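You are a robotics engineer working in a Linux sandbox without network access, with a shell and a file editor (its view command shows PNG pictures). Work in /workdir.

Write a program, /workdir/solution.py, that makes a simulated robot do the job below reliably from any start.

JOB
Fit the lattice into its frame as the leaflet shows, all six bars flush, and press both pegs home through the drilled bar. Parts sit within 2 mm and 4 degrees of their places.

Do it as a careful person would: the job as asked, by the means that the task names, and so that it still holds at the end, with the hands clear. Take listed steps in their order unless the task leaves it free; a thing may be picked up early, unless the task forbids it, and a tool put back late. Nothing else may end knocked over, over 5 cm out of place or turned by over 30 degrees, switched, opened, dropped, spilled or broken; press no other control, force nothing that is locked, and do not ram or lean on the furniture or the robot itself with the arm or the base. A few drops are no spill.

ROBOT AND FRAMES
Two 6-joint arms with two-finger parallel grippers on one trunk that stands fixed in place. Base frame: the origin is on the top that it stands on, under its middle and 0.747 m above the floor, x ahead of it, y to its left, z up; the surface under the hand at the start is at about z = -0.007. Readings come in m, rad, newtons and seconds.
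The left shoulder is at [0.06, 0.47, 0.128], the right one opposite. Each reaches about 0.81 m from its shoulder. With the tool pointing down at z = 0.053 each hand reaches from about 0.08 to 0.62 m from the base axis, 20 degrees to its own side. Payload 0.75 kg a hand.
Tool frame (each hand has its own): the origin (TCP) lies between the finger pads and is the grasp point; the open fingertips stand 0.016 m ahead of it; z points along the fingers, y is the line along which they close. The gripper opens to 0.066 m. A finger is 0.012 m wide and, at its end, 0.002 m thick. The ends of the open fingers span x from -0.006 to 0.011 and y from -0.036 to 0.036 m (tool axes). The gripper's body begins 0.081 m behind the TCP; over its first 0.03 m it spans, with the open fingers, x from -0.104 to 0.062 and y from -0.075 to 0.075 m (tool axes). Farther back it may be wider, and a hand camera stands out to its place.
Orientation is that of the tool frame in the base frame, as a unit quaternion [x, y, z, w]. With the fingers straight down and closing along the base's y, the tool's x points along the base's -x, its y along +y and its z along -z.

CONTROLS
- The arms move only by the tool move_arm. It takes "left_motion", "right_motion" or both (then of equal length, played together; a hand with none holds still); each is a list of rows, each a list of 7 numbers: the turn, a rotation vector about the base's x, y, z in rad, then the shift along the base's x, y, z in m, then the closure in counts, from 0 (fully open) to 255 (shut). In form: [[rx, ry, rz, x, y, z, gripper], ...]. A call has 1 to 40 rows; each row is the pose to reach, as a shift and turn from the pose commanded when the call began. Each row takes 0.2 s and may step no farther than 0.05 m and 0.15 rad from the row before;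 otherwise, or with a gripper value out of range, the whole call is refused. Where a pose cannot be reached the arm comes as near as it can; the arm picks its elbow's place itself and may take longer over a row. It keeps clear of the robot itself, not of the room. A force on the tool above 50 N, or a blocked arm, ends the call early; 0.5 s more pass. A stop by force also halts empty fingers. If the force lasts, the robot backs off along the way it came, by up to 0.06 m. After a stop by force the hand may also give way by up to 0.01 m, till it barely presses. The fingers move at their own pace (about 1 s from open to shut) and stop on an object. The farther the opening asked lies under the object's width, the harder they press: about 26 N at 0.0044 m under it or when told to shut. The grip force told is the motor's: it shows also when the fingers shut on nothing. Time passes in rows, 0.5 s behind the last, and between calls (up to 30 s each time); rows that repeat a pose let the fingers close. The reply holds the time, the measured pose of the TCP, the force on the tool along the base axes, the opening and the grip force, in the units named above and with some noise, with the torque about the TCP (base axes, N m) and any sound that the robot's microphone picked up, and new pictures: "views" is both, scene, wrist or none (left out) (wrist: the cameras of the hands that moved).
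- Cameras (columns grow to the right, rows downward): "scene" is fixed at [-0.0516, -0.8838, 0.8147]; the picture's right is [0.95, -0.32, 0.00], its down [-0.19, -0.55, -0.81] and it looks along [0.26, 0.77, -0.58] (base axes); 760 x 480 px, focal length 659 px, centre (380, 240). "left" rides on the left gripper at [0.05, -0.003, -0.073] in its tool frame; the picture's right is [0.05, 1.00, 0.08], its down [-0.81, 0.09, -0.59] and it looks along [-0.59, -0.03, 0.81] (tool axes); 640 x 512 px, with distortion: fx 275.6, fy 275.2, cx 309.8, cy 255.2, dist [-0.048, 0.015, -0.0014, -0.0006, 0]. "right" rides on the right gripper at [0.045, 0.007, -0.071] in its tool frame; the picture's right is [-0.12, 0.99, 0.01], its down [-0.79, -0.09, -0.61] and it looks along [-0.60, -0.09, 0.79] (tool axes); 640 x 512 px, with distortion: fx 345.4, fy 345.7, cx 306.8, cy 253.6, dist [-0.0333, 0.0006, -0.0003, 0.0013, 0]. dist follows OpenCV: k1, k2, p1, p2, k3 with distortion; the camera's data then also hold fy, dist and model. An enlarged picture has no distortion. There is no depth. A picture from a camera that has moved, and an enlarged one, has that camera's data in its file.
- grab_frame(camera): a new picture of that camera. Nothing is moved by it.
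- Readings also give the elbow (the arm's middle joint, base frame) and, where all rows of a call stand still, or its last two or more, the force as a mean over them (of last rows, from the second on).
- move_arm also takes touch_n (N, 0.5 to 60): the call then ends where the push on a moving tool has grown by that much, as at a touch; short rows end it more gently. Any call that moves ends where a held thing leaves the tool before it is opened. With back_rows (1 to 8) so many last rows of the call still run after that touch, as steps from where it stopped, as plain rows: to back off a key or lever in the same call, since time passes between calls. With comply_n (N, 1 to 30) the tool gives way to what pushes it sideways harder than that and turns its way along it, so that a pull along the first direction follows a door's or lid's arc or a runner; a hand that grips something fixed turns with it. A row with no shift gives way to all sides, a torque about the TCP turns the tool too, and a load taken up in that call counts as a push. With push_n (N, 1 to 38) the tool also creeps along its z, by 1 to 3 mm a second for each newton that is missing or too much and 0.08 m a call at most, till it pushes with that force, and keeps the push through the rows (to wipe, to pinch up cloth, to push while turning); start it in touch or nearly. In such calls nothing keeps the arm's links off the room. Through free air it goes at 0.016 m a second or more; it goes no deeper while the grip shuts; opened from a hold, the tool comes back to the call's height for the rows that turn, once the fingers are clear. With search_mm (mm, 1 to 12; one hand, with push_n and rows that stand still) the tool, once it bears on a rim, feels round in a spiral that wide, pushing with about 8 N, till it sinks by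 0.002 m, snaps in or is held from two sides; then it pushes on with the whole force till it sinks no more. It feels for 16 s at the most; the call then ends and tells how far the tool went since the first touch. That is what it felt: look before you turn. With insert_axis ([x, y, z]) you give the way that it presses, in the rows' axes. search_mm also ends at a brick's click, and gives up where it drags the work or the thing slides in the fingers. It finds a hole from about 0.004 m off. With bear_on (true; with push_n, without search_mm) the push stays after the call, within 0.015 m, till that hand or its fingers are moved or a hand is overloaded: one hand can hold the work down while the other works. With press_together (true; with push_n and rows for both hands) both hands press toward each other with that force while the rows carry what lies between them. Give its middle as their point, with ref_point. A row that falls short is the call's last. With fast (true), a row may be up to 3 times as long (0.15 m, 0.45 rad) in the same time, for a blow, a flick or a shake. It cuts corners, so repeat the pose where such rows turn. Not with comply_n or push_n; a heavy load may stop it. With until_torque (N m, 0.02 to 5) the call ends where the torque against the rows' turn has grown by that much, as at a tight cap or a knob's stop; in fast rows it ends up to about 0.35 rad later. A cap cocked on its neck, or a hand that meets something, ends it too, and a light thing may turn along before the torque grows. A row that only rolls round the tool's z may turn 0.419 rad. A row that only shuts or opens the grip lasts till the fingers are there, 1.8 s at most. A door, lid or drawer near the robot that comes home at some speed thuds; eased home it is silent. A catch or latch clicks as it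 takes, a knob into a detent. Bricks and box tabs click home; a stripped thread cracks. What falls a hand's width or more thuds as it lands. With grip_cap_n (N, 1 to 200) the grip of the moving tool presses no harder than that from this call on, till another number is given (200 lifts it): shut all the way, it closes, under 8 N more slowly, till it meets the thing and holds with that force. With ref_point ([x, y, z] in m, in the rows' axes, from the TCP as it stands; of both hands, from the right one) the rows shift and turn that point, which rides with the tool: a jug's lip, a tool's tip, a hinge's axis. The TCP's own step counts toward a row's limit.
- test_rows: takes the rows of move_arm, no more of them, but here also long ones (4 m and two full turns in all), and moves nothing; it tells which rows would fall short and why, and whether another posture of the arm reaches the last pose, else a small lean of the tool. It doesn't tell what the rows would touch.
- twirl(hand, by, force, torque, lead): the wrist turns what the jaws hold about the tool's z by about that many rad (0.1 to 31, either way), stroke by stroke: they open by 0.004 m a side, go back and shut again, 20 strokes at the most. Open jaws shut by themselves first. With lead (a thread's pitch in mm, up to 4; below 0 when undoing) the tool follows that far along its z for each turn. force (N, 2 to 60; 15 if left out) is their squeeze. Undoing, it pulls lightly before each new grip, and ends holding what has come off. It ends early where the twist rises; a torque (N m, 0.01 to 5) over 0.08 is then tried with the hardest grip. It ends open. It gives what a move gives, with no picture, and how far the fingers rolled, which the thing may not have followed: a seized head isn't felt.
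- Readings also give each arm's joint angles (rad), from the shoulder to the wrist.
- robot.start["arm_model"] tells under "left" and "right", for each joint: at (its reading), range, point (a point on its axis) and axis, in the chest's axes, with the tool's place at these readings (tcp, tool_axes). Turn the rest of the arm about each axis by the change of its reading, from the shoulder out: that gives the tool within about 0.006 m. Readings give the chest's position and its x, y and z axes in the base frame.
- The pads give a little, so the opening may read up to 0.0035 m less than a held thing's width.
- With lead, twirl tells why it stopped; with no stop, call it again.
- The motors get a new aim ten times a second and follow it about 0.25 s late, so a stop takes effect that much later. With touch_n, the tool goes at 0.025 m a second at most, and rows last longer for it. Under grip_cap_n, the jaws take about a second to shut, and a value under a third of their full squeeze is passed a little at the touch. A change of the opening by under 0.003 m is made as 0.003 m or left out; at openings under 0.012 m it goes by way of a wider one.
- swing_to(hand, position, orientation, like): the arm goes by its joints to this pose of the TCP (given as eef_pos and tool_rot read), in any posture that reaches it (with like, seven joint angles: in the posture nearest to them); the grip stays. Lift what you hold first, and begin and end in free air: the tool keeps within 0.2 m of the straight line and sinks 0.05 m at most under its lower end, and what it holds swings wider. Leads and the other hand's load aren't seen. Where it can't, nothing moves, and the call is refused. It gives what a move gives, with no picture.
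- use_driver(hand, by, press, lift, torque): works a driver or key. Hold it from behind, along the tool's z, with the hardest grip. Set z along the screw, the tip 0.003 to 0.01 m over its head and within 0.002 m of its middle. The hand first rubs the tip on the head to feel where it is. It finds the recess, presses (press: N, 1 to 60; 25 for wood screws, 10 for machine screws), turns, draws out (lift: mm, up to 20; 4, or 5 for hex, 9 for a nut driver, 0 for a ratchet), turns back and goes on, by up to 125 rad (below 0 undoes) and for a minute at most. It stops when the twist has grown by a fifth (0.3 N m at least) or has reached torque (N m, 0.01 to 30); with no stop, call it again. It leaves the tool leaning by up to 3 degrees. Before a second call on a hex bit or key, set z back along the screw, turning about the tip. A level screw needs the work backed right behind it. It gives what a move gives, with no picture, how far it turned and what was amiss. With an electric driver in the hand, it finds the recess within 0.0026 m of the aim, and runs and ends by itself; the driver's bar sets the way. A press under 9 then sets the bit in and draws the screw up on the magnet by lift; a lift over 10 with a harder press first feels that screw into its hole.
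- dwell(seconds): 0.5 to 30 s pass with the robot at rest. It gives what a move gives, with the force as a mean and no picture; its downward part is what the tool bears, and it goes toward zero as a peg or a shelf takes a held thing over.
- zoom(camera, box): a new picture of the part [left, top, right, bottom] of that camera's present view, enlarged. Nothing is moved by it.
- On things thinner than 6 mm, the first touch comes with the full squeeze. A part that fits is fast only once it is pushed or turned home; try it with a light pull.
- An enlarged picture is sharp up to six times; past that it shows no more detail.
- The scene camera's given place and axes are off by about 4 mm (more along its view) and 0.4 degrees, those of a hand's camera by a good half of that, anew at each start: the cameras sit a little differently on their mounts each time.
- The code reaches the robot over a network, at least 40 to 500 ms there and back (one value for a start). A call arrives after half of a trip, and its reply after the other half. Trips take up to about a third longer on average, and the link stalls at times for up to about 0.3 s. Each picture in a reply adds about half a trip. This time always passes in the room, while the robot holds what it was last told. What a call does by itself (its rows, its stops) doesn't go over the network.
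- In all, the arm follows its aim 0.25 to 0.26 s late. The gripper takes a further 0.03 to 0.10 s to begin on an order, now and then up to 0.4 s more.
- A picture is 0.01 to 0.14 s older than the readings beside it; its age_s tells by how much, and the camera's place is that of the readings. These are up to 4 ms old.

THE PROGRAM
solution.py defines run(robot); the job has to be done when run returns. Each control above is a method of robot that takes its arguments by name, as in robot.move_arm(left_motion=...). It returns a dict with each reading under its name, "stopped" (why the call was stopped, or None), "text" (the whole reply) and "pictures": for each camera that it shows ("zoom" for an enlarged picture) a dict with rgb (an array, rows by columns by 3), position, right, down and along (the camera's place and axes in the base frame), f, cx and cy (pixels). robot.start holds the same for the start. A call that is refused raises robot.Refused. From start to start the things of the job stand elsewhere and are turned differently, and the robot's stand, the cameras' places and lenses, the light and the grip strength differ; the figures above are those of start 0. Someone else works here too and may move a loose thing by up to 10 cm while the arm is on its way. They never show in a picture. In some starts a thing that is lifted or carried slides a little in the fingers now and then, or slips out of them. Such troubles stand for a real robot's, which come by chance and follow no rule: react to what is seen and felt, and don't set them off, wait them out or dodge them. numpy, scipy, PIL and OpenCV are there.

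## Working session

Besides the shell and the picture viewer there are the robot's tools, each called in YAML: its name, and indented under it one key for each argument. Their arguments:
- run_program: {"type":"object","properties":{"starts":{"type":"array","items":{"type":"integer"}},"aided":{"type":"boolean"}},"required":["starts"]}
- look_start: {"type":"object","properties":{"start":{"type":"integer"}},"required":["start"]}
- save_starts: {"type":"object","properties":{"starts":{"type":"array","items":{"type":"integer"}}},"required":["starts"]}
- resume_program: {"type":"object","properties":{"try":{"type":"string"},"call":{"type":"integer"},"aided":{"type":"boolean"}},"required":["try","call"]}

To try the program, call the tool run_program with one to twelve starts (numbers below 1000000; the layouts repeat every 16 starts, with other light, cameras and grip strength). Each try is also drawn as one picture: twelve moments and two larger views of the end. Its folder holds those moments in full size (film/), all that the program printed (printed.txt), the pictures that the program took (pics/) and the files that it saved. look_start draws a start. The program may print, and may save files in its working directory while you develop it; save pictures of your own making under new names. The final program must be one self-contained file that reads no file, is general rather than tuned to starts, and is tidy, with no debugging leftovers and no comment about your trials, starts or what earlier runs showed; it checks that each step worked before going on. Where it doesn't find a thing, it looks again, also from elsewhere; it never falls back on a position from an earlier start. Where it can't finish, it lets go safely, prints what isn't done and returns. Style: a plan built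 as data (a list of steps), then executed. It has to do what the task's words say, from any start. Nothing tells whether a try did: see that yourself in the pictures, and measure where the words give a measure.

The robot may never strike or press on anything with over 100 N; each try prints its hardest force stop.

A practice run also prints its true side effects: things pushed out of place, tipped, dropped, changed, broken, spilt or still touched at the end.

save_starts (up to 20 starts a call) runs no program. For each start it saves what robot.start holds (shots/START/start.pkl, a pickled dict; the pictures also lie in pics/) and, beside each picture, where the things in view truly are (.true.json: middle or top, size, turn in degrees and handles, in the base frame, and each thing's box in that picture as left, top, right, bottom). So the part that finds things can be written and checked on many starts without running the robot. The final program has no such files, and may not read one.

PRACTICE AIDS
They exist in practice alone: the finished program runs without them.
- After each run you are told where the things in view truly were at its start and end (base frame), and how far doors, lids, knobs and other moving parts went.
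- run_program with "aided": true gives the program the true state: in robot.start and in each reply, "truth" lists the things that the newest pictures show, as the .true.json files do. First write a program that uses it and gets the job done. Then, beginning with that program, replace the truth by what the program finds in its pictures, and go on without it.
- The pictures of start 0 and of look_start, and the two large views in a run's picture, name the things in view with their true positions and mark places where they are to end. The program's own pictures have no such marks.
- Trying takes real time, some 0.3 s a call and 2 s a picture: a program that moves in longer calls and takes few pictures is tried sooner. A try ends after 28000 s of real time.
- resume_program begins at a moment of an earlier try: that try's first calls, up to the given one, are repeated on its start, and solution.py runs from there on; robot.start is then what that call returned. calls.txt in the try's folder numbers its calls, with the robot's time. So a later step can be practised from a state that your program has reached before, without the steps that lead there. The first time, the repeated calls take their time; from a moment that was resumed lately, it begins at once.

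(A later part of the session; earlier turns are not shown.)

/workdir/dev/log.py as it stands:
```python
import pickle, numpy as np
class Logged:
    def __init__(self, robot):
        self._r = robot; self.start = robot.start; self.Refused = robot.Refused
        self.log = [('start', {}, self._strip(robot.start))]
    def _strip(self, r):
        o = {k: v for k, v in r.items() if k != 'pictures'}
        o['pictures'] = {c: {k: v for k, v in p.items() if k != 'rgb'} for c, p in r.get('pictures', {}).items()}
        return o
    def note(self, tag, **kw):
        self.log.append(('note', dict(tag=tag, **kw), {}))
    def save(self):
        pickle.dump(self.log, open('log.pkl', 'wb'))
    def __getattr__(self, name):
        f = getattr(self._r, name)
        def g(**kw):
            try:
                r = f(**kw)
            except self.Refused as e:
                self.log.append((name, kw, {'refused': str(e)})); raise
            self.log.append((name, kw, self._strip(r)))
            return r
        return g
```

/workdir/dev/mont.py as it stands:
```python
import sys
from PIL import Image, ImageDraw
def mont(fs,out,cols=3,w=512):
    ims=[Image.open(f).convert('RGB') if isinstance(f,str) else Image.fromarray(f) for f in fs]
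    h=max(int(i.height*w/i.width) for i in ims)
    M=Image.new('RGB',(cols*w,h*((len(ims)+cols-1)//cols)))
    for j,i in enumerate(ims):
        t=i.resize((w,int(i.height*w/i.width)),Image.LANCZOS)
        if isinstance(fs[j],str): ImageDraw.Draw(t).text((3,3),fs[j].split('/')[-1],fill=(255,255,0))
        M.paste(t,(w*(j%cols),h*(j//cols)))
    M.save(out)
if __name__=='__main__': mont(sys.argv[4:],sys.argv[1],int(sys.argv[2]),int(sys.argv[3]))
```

View /workdir/v/a.png

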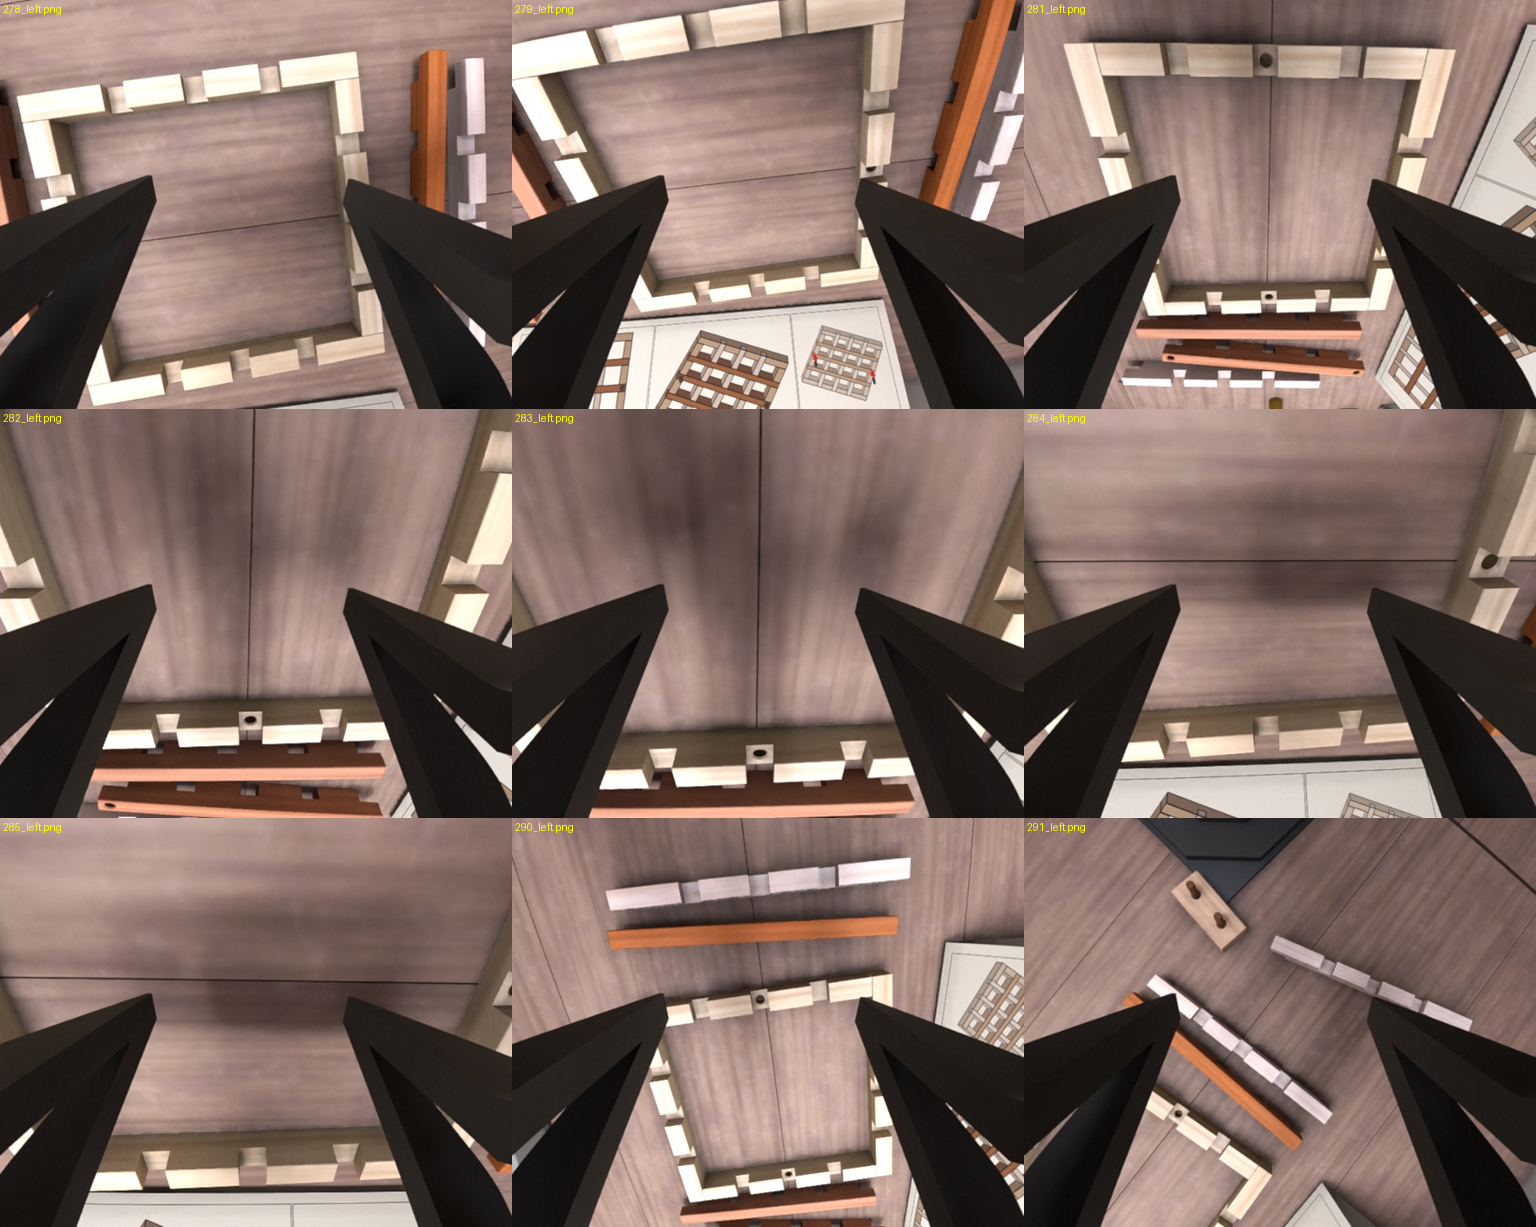

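```bash
cd /workdir; cat > dev/kin.py <<'EOF'
import numpy as np
from scipy.spatial.transform import Rotation as Ro
DOWN=np.diag([-1.,1,-1])
JJ=[0,1,3,4,5,6]
def ori(yaw,pitch=0,roll=0): return Ro.from_euler('ZYX',[yaw,pitch,roll],degrees=True).as_matrix()@DOWN
class Kin:
    def __init__(s,start,h):
        s.M=start['arm_model'][h]; s.h=h; s.c=np.array([0,0,0.128])
    def fk(s,q,jac=False):
        M=s.M;R=np.eye(3);t=np.zeros(3);ax=[];pt=[]
        for k,j in enumerate(JJ):
            a=np.array(M['axis'][j]);a/=np.linalg.norm(a);p=np.array(M['point'][j])
            ax.append(R@a);pt.append(R@p+t)
            Rj=Ro.from_rotvec(a*(q[k]-M['at'][j])).as_matrix()
            t=t+R@(p-Rj@p);R=R@Rj
        p=R@M['tcp']+t; Rt=R@Ro.from_matrix(np.array(M['tool_axes']).T).as_matrix()
        if jac: return p+s.c,Rt,np.array([np.r_[np.cross(a,p-c),a] for a,c in zip(ax,pt)]).T
        return p+s.c,Rt
    def ik(s,p,R,q):
        q=np.array(q)
        for i in range(60):
            a,B,Jm=s.fk(q,True)
            d=np.linalg.solve(Jm.T@Jm+1e-6*np.eye(6),Jm.T@np.r_[p-a,Ro.from_matrix(R@B.T).as_rotvec()])
            q=q+d*min(1,0.3/np.abs(d).max())
            if np.abs(d).max()<1e-7: break
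        return q
class A(Kin):
    def __init__(s,r,h):
        Kin.__init__(s,r.start,h); s.r=r;s.g=0
        s.p=np.array(r.start[h+'_eef_pos']); s.R=Ro.from_quat(r.start[h+'_tool_rot']).as_matrix(); s.o=r.start
    def swing(s,p,R):
        s.o=o=s.r.swing_to(hand=s.h,position=list(map(float,p)),orientation=Ro.from_matrix(R).as_quat().tolist()); s.p=np.array(p,float);s.R=R; return o
    def go(s,p,R=None,step=0.03,hold=1,**kw):
        R=s.R if R is None else R
        d=np.array(p)-s.p; w=Ro.from_matrix(R@s.R.T).as_rotvec()
        n=max(1,int(np.ceil(max(np.linalg.norm(d)/step,np.linalg.norm(w)/0.12))))
        rows=[[*(w*i/n),*(d*i/n),s.g] for i in list(range(1,n+1))+[n]*hold]
        s.o=o=s.r.move_arm(**{s.h+'_motion':np.array(rows).tolist()},**kw); s.p=np.array(p,float);s.R=R
        if o['stopped']: print('STOP',o['stopped'])
        return o
    def qc(s): return s.ik(s.p,s.R,np.array(s.o[s.h+'_joint angles'])[JJ])
EOF
cat > dev/exp2.py <<'EOF'
def zoomat(r,cam,pic,P,half):
    d=np.array(P)-pic['position']; z=d@pic['along']
    u=pic['cx']+pic['f']*(d@pic['right'])/z; v=pic['cy']+pic['f']*(d@pic['down'])/z
    H,W=pic['rgb'].shape[:2]; h=half*pic['f']/z
    return r.zoom(camera=cam,box=[int(max(0,u-h)),int(max(0,v-h*H/W)),int(min(W,u+h)),int(min(H,v+h*H/W))])
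def run(robot):
    r=Logged(robot)
    try:
        a=A(r,'left'); b=A(r,'right')
        b.go([0.3,-0.4,0.25],ori(0)); b.swing([0.3,-0.4,0.25],ori(0))
        a.go([0.3,0.2,0.25],ori(0))
        o=a.swing([0.30,0.10,0.15],ori(0))
        o=a.go([0.30,0.06,0.07])
        for j,(st,n) in enumerate([(0.0005,30),(0.001,32),(0.001,26),(0.001,22),(0.001,22),(0.001,26)]):
            r.note('joint',j=j)
            for sg,m,f in ((-1,1,n),(1,n+10,1)):
                for i in range(m):
                    q=a.qc(); q[j]+=sg*st*f
                    a.go(*a.fk(q),hold=0)
            r.dwell(seconds=3)
        r.note('views')
        rng=np.random.default_rng(1)
        C=np.array([0.317,0.042,0.01])
        for arm,sg,other in ((a,1,b),(b,-1,a)):
            other.go([0.3,-0.4*sg,0.25],ori(0))
            for i in range(16):
                yaw=-sg*(-20+i*10); pitch=rng.uniform(-5,25); roll=rng.uniform(-15,15)
                R=Ro.from_euler('x',-sg*12,degrees=True).as_matrix()@ori(yaw,pitch,roll); d=R@np.array([-0.42,0,0.9]); cam=C-d*rng.uniform(0.25,0.32)
                p=cam-R@[0.05,0,-0.073]
                p[0]=np.clip(p[0],0.2,0.36)
                arm.go(p,R,hold=2,views='wrist')
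        r.note('close')
        b.go([0.25,-0.17,0.15],ori(0,30))
        for p,yaw,pitch in [([0.27,-0.17,0.13],90,30),([0.42,-0.17,0.13],90,30),([0.32,-0.28,0.08],90,10),([0.23,-0.28,0.08],90,10)]:
            o=b.go(p,ori(yaw,pitch),hold=2,views='wrist')
            r.zoom(camera='right',box=[190,60,450,268]); r.zoom(camera='right',box=[190,240,450,448])
        b.go([0.2,-0.55,0.3],ori(0))
        sc=r.start['pictures']['scene']
        zoomat(r,'scene',sc,C,0.2)
        for dx in (-1,0,1):
            for dy in (-1,0,1):
                if dx or dy: zoomat(r,'scene',sc,C+Ro.from_euler('z',8,degrees=True).apply([dx*0.1,dy*0.1,0]),0.075)
    finally:
        r.save()
EOF
cat dev/log.py dev/kin.py dev/exp2.py > solution.py
```

```text
(no output)
```

run_program:
  starts: [7,23,39]

```text
start 7: the program ran to its end; ended at 320 s after 292 calls; force stops 0; side effects: none; picture: runs/005_start7/film.png
truly, at the start (base frame, m): lattice frame middle [0.317, 0.042, 0.007], turned -82.0 degrees; pale lattice bar middle [0.356, 0.414, 0.007], turned 22.0 degrees; pale lattice bar middle [0.301, 0.257, 0.007], turned 6.0 degrees; pale lattice bar middle [0.295, -0.219, 0.007], turned -176.0 degrees; brown lattice bar middle [0.32, -0.118, 0.007], turned 5.0 degrees; drilled lattice bar middle [0.346, -0.176, 0.007], turned -3.0 degrees; brown lattice bar middle [0.297, 0.219, 0.007], turned -177.0 degrees; dark peg middle [0.145, 0.344, 0.024], turned -48.0 degrees; dark peg middle [0.187, 0.341, 0.024], turned 171.0 degrees; guide bar middle [0.507, -0.47, 0.003], turned -86.0 degrees; brass spacer middle [0.375, -0.306, 0.006], turned -113.0 degrees; short rail blank middle [0.262, -0.575, 0.006], turned -51.0 degrees; drill jig leaflet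 middle [0.668, -0.511, 0.132], turned -83.0 degrees; peg block middle [0.166, 0.343, 0.006], turned -4.0 degrees; bush block middle [0.412, -0.768, 0.005], turned 7.0 degrees
truly, at the end (base frame, m): lattice frame middle [0.317, 0.042, 0.007], turned -82.0 degrees; pale lattice bar middle [0.356, 0.414, 0.007], turned 22.0 degrees; pale lattice bar middle [0.301, 0.257, 0.007], turned 6.0 degrees; pale lattice bar middle [0.295, -0.219, 0.007], turned -176.0 degrees; brown lattice bar middle [0.32, -0.118, 0.007], turned 5.0 degrees; drilled lattice bar middle [0.346, -0.176, 0.007], turned -3.0 degrees; brown lattice bar middle [0.297, 0.219, 0.007], turned -177.0 degrees; dark peg middle [0.145, 0.344, 0.024], turned -48.0 degrees; dark peg middle [0.187, 0.341, 0.024], turned 171.0 degrees; peg block middle [0.166, 0.343, 0.006], turned -4.0 degrees; short rail blank middle [0.262, -0.575, 0.006], turned -51.0 degrees; brass spacer middle [0.285, -0.376, 0.006], turned -67.0 degrees; trial dowel middle [0.135, 0.656, 0.025], turned -82.0 degrees; red wedge middle [0.256, 0.722, 0.021], turned -78.0 degrees; trial dowel middle [0.13, 0.695, 0.025], turned -82.0 degrees; dowel block middle [0.095, 0.67, 0.007], turned 8.0 degrees

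start 23: the program ran to its end; ended at 355 s after 292 calls; force stops 0; side effects: none; picture: runs/005_start23/film.png
truly, at the start (base frame, m): lattice frame middle [0.317, 0.042, 0.007], turned -82.0 degrees; pale lattice bar middle [0.356, 0.414, 0.007], turned 22.0 degrees; pale lattice bar middle [0.301, 0.257, 0.007], turned 6.0 degrees; pale lattice bar middle [0.295, -0.219, 0.007], turned -176.0 degrees; brown lattice bar middle [0.32, -0.118, 0.007], turned 5.0 degrees; drilled lattice bar middle [0.346, -0.176, 0.007], turned -3.0 degrees; brown lattice bar middle [0.297, 0.219, 0.007], turned -177.0 degrees; peg block middle [0.166, 0.343, 0.006], turned -4.0 degrees; lattice leaflet middle [0.591, -0.001, 0.132], turned -86.0 degrees; brass spacer middle [0.375, -0.306, 0.006], turned -113.0 degrees; red wedge middle [0.256, 0.722, 0.021], turned -78.0 degrees; brass spacer middle [0.285, -0.376, 0.006], turned -67.0 degrees; dowel block middle [0.095, 0.67, 0.007], turned 8.0 degrees
truly, at the end (base frame, m): lattice frame middle [0.317, 0.042, 0.007], turned -82.0 degrees; pale lattice bar middle [0.356, 0.414, 0.007], turned 22.0 degrees; pale lattice bar middle [0.301, 0.257, 0.007], turned 6.0 degrees; pale lattice bar middle [0.295, -0.219, 0.007], turned -176.0 degrees; brown lattice bar middle [0.32, -0.118, 0.007], turned 5.0 degrees; drilled lattice bar middle [0.346, -0.176, 0.007], turned -3.0 degrees; brown lattice bar middle [0.297, 0.219, 0.007], turned -177.0 degrees; peg block middle [0.166, 0.343, 0.006], turned -4.0 degrees; short rail blank middle [0.262, -0.575, 0.006], turned -51.0 degrees; brass spacer middle [0.285, -0.376, 0.006], turned -67.0 degrees; red wedge middle [0.256, 0.722, 0.021], turned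 -78.0 degrees; dowel block middle [0.095, 0.67, 0.007], turned 8.0 degrees; bush block middle [0.412, -0.768, 0.005], turned 7.0 degrees; brass spacer middle [0.375, -0.306, 0.006], turned -113.0 degrees; guide bar middle [0.507, -0.47, 0.003], turned -86.0 degrees

start 39: the program ran to its end; ended at 297 s after 292 calls; force stops 0; side effects: none; picture: runs/005_start39/film.png
truly, at the start (base frame, m): lattice frame middle [0.317, 0.042, 0.007], turned -82.0 degrees; pale lattice bar middle [0.356, 0.414, 0.007], turned 22.0 degrees; pale lattice bar middle [0.301, 0.257, 0.007], turned 6.0 degrees; pale lattice bar middle [0.295, -0.219, 0.007], turned -176.0 degrees; brown lattice bar middle [0.32, -0.118, 0.007], turned 5.0 degrees; drilled lattice bar middle [0.346, -0.176, 0.007], turned -3.0 degrees; brown lattice bar middle [0.297, 0.219, 0.007], turned -177.0 degrees; dark peg middle [0.145, 0.344, 0.024], turned -48.0 degrees; dark peg middle [0.187, 0.341, 0.024], turned 171.0 degrees; guide bar middle [0.507, -0.47, 0.003], turned -86.0 degrees; brass spacer middle [0.285, -0.376, 0.006], turned -67.0 degrees; brass spacer middle [0.375, -0.306, 0.006], turned -113.0 degrees; short rail blank middle [0.262, -0.575, 0.006], turned -51.0 degrees; drill jig leaflet middle [0.668, -0.511, 0.132], turned -83.0 degrees; bush block middle [0.412, -0.768, 0.005], turned 7.0 degrees; peg block middle [0.166, 0.343, 0.006], turned -4.0 degrees
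truly, at the end (base frame, m): lattice frame middle [0.317, 0.042, 0.007], turned -82.0 degrees; pale lattice bar middle [0.356, 0.414, 0.007], turned 22.0 degrees; pale lattice bar middle [0.301, 0.257, 0.007], turned 6.0 degrees; pale lattice bar middle [0.295, -0.219, 0.007], turned -176.0 degrees; brown lattice bar middle [0.32, -0.118, 0.007], turned 5.0 degrees; drilled lattice bar middle [0.346, -0.176, 0.007], turned -3.0 degrees; brown lattice bar middle [0.297, 0.219, 0.007], turned -177.0 degrees; dark peg middle [0.145, 0.344, 0.024], turned -48.0 degrees; dark peg middle [0.187, 0.341, 0.024], turned 171.0 degrees; peg block middle [0.166, 0.343, 0.006], turned -4.0 degrees; short rail blank middle [0.262, -0.575, 0.006], turned -51.0 degrees; brass spacer middle [0.285, -0.376, 0.006], turned -67.0 degrees; trial dowel middle [0.135, 0.656, 0.025], turned -82.0 degrees; red wedge middle [0.256, 0.722, 0.021], turned -78.0 degrees; trial dowel middle [0.13, 0.695, 0.025], turned -82.0 degrees; dowel block middle [0.095, 0.67, 0.007], turned 8.0 degrees
```

```bash
cd /workdir; cat > dev/an2.py <<'EOF'
import pickle,sys
from kin import *
np.set_printoptions(precision=1,suppress=True,linewidth=250)
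for run in sys.argv[1:]:
    L=pickle.load(open(run+'/log.pkl','rb'))
    K=Kin(L[0][2],'left'); j=None; S={}
    for n,kw,o in L[1:]:
        if n=='note': j=kw.get('j');continue
        if j is not None: S.setdefault(j,[]).append(o)
    print(run)
    for j,os in S.items():
        q=np.array([np.array(o['left_joint angles'])[JJ] for o in os]); P=np.array([o['left_eef_pos'] for o in os]); E=np.array([o['left_elbow'] for o in os])
        Jm=K.fk(q[0],True)[2][:3,j]
        print(j,'q',' '.join('%d'%round(x*1e3) for x in q[:,j]-q[0,j]))
        if j<5: print('  p',' '.join('%.1f'%x for x in (P-P[0])@Jm/(Jm@Jm)*1e3), ' off',np.abs((P-P[0])-np.outer((P-P[0])@Jm/(Jm@Jm),Jm)).max(0)*1e3)
        if j<2: print('  e',' '.join('%.1f'%x for x in np.linalg.norm(E-E[0],axis=1)/[0.19,0.306][j]*1e3))
EOF
python3 dev/an2.py runs/005_start7 runs/005_start23 runs/005_start39
```

```text
runs/005_start7
0 q 0 0 0 0 0 0 0 0 0 0 0 0 0 0 0 0 0 0 0 0 0 0 0 0 0 0 0 2 2 2 4 4 4 4 6 6 6 6 7 7 7 7
  p 0.0 -0.5 -0.9 -0.7 -0.7 -0.7 -0.4 -0.4 -0.4 -0.4 -0.4 -0.4 -0.4 -0.4 -0.4 -0.4 -0.4 -0.4 -0.4 -0.4 -0.4 -0.4 -0.3 -0.4 -0.4 -0.3 -0.4 1.1 1.1 1.1 2.9 2.9 2.9 2.9 4.8 4.8 4.8 4.8 6.8 6.8 6.8 6.8  off [0.7 1.1 1.8]
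  e 0.0 0.0 0.0 0.0 0.0 0.0 6.7 6.7 6.7 6.7 6.7 6.7 6.7 6.7 6.7 6.7 6.7 6.7 6.7 6.7 6.7 6.7 6.7 6.7 6.7 6.7 6.7 6.7 6.7 6.7 6.7 6.7 6.7 6.7 8.1 8.1 8.1 8.1 8.1 8.1 8.1 8.1
1 q 0 0 0 0 0 0 0 0 0 0 0 0 0 0 0 0 0 0 0 0 0 0 0 4 4 5 5 7 7 7 7 9 9 14 14 14 14 14 19 19 23 23 23 23
  p 0.0 0.0 -0.2 -0.2 -0.2 -0.2 0.0 0.0 0.0 0.0 -0.1 -0.1 -3.9 -5.8 -5.8 -5.9 -6.2 -6.2 -6.4 -6.4 -6.4 -6.6 -6.6 -2.2 -1.1 -0.0 0.1 0.6 0.6 0.6 0.5 2.3 2.3 7.8 8.0 7.9 7.9 7.9 14.9 15.1 16.4 16.7 16.7 16.7  off [1.1 2.8 0.3]
  e 0.0 0.0 0.0 0.0 0.0 0.0 3.3 3.3 3.3 3.3 3.3 3.3 3.3 3.3 3.3 3.3 3.3 3.3 3.3 3.3 3.3 3.3 3.3 3.6 5.4 5.4 5.4 5.4 5.4 5.4 5.4 8.1 8.1 14.3 14.3 14.3 14.3 14.3 19.9 19.9 19.9 19.9 19.9 19.9
2 q 0 0 0 0 0 0 0 0 0 0 0 0 0 0 5 5 12 12 12 12 14 14 14 14 14 14 19 22 22 22 22 22 22 22 22 29 29 29
  p 0.0 0.0 -0.2 -1.8 -2.1 -2.1 -2.7 -2.7 -3.3 -1.3 -1.1 -1.1 -1.2 -1.2 2.0 3.0 8.2 8.4 9.6 9.3 9.5 11.3 11.3 11.4 11.8 11.8 15.7 18.0 18.2 21.4 21.4 21.4 21.4 21.8 21.8 27.1 27.5 27.5  off [0.7 1.4 1.1]
3 q 0 -2 -2 -2 -2 -2 1 3 3 3 3 3 12 12 12 12 12 12 12 12 12 20 20 20 20 20 20 20 20 20 20 31 31 31
  p 0.0 -0.7 -1.1 -1.1 -1.1 -1.1 3.3 3.8 3.8 3.8 3.8 3.8 11.7 11.9 11.9 11.9 11.9 11.9 11.9 11.9 11.9 21.3 21.3 20.8 21.9 21.7 21.7 21.7 22.1 22.1 22.1 31.9 31.9 31.9  off [0.9 1.6 1.9]
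4 q 0 -2 -2 -2 -2 -4 -6 -6 -6 -6 -6 -2 -2 1 1 1 7 7 7 12 12 12 12 12 15 15 15 15 15 19 21 21 19 19
  p 0.0 -0.4 -0.4 -0.4 -0.4 -4.0 -4.2 -4.3 -4.3 -4.3 -0.9 1.8 1.8 4.5 5.2 5.2 10.4 11.1 11.1 15.6 15.6 15.6 15.6 15.6 20.2 21.3 21.3 21.3 21.5 25.1 25.1 25.4 24.7 24.0  off [0.4 0.2 0.8]
5 q 0 0 0 0 0 0 0 0 0 0 0 0 0 0 0 0 0 9 9 9 9 9 9 9 10 17 17 17 17 17 17 17 17 17 24 24 24 24
runs/005_start23
0 q 0 -2 -2 -2 -2 -2 -2 -2 -2 -2 -2 -2 -2 -2 -2 -2 -2 -2 -2 -2 -2 -2 0 0 0 0 0 0 0 0 0 0 0 0 0 0 2 2 2 5 5 5
  p 0.0 -0.3 -0.3 -0.3 -0.3 -0.3 -0.6 -0.6 -0.6 -0.6 -0.6 -0.5 -0.5 -0.5 -0.5 -0.5 -0.5 -0.7 -0.7 -0.7 -0.7 -0.3 -0.4 -0.4 -0.4 -0.4 -0.4 1.0 1.0 1.3 1.3 1.3 1.3 1.3 1.5 1.5 3.9 3.9 3.9 7.8 7.9 7.9  off [1.7 2.8 2.3]
  e 0.0 0.0 0.0 0.0 0.0 0.0 0.0 0.0 0.0 0.0 0.0 0.0 0.0 0.0 0.0 0.0 0.0 0.0 0.0 0.0 0.0 0.0 0.0 0.0 0.0 0.0 0.0 0.0 0.0 0.0 0.0 0.0 0.0 0.0 0.0 0.0 6.4 6.4 6.4 7.9 7.9 7.9
1 q 0 0 0 0 0 0 0 0 0 0 0 0 0 0 0 0 0 0 0 0 0 0 0 2 4 4 5 5 5 7 7 14 16 16 16 16 16 16 16 23 23 23 25 25
  p 0.0 0.0 0.0 0.0 -0.1 -0.2 -0.2 -0.2 0.0 0.3 0.3 0.3 0.3 0.2 0.7 0.7 0.7 0.7 0.6 0.6 1.0 1.0 1.9 3.8 4.2 4.2 6.2 6.2 6.1 7.7 8.4 14.0 14.4 14.4 14.4 14.7 14.7 14.7 15.2 21.5 21.5 21.5 21.8 21.8  off [0.7 1.3 0.2]
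  e 0.0 0.0 0.0 0.0 0.0 0.0 0.0 0.0 0.0 0.0 0.0 0.0 0.0 0.0 0.0 0.0 0.0 0.0 0.0 0.0 0.0 0.0 0.0 4.2 4.2 4.2 5.7 5.7 5.7 5.7 7.8 15.0 15.0 15.0 15.0 15.0 15.0 15.0 15.0 25.4 25.4 25.4 25.4 25.4
2 q 0 0 0 0 0 0 0 0 0 0 3 3 3 5 5 5 12 14 14 14 14 14 14 15 15 15 15 17 21 22 22 24 24 26 35 35 35 35
  p 0.0 -0.6 -0.6 -0.7 -1.2 -0.4 -0.4 -1.0 -1.4 -1.4 0.5 2.9 3.0 3.7 3.2 3.2 10.3 9.8 12.5 11.8 11.8 11.8 12.6 14.6 14.8 14.3 14.3 15.9 18.6 21.9 20.3 21.8 22.1 24.5 30.2 33.3 33.0 33.0  off [0.5 1.2 1.2]
3 q 0 0 0 0 0 0 0 0 0 0 0 0 5 5 5 5 5 5 5 12 12 12 12 12 12 12 23 23 23 23 23 23 23 23
  p 0.0 -0.7 -0.8 -1.1 -1.1 -0.6 -0.6 -0.6 -0.6 -0.6 -0.2 -0.2 4.9 5.1 5.1 5.0 5.0 4.9 4.9 12.4 12.4 12.4 12.7 12.7 12.7 12.8 22.6 22.6 23.0 23.0 22.7 22.7 22.7 22.7  off [0.3 0.5 0.4]
4 q 0 -7 -7 -7 -7 3 3 3 3 3 3 3 3 3 3 3 3 3 12 12 12 12 12 16 16 16 16 16 21 21 21 21 23 23
  p 0.0 -7.0 -7.0 -7.0 -7.0 3.0 3.0 3.0 3.0 3.0 3.0 3.0 3.0 3.0 3.0 3.0 4.1 4.7 13.4 13.4 13.4 13.4 13.4 16.3 16.3 16.3 16.3 16.3 20.9 20.9 23.8 25.7 27.3 27.3  off [1.1 0.6 1. ]
5 q 0 0 0 0 0 0 0 0 0 0 0 0 -1 -1 -1 0 0 0 0 0 0 0 0 0 4 9 9 9 9 9 9 9 9 14 14 14 14 14
runs/005_start39
0 q 0 -2 -2 -2 -2 -2 -2 -2 -2 -2 -2 -2 -2 -2 -2 -2 -2 -2 -2 -2 -2 -2 -2 -2 2 2 2 2 2 2 2 2 2 2 5 5 5 5 5 7 7 7
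  p 0.0 -1.0 -1.5 -1.5 -1.5 -1.5 -1.5 -1.5 -1.5 -1.5 -1.5 -1.5 -1.5 -1.5 -1.5 -1.5 -1.5 -1.5 -1.5 -1.5 -1.5 -1.5 -1.5 -1.5 1.7 1.7 1.7 1.7 1.7 1.7 2.5 2.5 2.5 2.5 4.6 4.6 5.2 5.2 5.7 6.9 6.9 6.9  off [0.8 1.3 0.5]
  e 0.0 0.0 0.0 0.0 0.0 0.0 0.0 0.0 0.0 0.0 0.0 0.0 0.0 0.0 0.0 0.0 0.0 0.0 0.0 0.0 0.0 0.0 0.0 0.0 0.0 0.0 0.0 0.0 0.0 0.0 0.0 0.0 0.0 0.0 7.1 7.1 7.1 7.1 7.1 7.1 7.1 7.1
1 q 0 0 0 0 0 0 0 0 0 0 0 0 0 0 0 0 0 0 0 0 0 0 0 0 0 0 2 4 4 4 12 14 14 14 16 16 19 19 19 21 21 21 21 21
  p 0.0 -0.2 -0.2 -0.2 -0.3 -0.2 -0.2 -0.2 -0.3 -0.7 -0.7 -0.7 -0.9 -0.8 -0.8 -1.0 -1.0 -1.1 -1.1 -1.2 -1.2 -1.2 -0.9 -0.8 -0.8 -0.8 -0.1 1.8 2.1 2.1 8.8 9.4 9.6 9.6 10.9 10.9 14.5 14.5 14.5 14.8 14.4 14.4 14.4 14.6  off [1.4 3.1 0.4]
  e 0.0 0.0 0.0 0.0 0.0 0.0 0.0 0.0 0.0 0.0 0.0 0.0 0.0 0.0 0.0 0.0 0.0 0.0 0.0 0.0 0.0 0.0 0.0 0.0 0.0 0.0 0.0 4.7 4.7 4.7 12.5 15.7 15.7 15.7 15.7 15.7 20.3 20.3 20.3 20.3 20.3 20.3 20.3 20.3
2 q 0 0 0 0 0 0 0 0 0 0 0 4 4 4 4 4 5 5 9 9 9 9 9 11 14 14 14 14 14 14 18 18 19 19 19 19 21 21
  p 0.0 -0.3 -1.2 -1.5 -1.5 -1.9 -1.3 -1.3 -1.5 -2.0 -2.3 0.1 4.0 4.0 3.6 3.6 5.0 5.0 6.1 7.9 7.9 7.6 7.6 8.8 11.6 13.8 13.8 13.8 14.5 14.5 16.0 16.0 17.6 17.6 20.7 21.0 21.6 21.8  off [0.6 1.  1.1]
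3 q 0 0 0 0 0 0 0 2 2 2 2 2 2 2 2 14 14 14 14 14 14 14 14 14 21 21 23 23 23 23 23 23 28 30
  p 0.0 -0.7 -1.0 -1.0 -1.0 -1.0 -1.0 2.9 2.8 3.1 2.4 2.4 2.4 2.4 2.4 13.0 13.2 13.2 13.2 13.2 13.2 13.2 13.6 13.6 22.1 22.1 22.2 22.2 22.2 22.2 21.4 21.4 28.5 29.6  off [1.1 2.  3.1]
4 q 0 0 0 0 0 0 0 0 0 0 0 12 12 12 12 12 12 12 14 14 14 14 14 15 15 15 21 21 21 21 24 26 26 26
  p 0.0 -0.7 -0.7 -0.7 -0.7 -0.7 -0.7 -0.7 -0.7 1.1 1.1 12.7 12.7 12.7 12.7 12.7 12.7 12.7 14.9 14.9 14.9 14.9 20.2 21.8 21.8 22.5 26.3 26.3 26.3 27.7 32.1 33.9 33.9 33.9  off [0.5 0.3 1.3]
5 q 0 -2 -2 -2 -2 -2 -2 -2 -2 -2 -2 0 0 0 0 0 0 0 0 0 9 9 9 9 9 9 9 9 15 15 15 15 15 17 17 17 17 17
```

```bash
cd /workdir; ls runs/005_start7/pics | grep png | tr '\n' ' '; python3 dev/mont.py v/a.png 3 560 $(ls runs/005_start7/pics/*zoom.png | sed -n '1,8p;10p')
```

```text
000_left.png 000_right.png 000_scene.png 270_left.png 272_left.png 273_left.png 274_left.png 275_left.png 276_left.png 277_left.png 278_left.png 280_left.png 281_left.png 282_left.png 283_left.png 284_left.png 285_left.png 286_left.png 288_left.png 290_right.png 291_right.png 292_right.png 294_right.png 295_right.png 296_right.png 297_right.png 298_right.png 299_right.png 300_right.png 301_right.png 303_right.png 304_right.png 305_right.png 306_right.png 307_right.png 309_right.png 311_zoom.png 312_zoom.png 313_right.png 314_zoom.png 315_zoom.png 316_right.png 317_zoom.png 318_zoom.png 319_right.png 320_zoom.png 321_zoom.png 323_zoom.png 324_zoom.png 325_zoom.png 326_zoom.png 327_zoom.png 328_zoom.png 329_zoom.png 330_zoom.png 331_zoom.png 
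```

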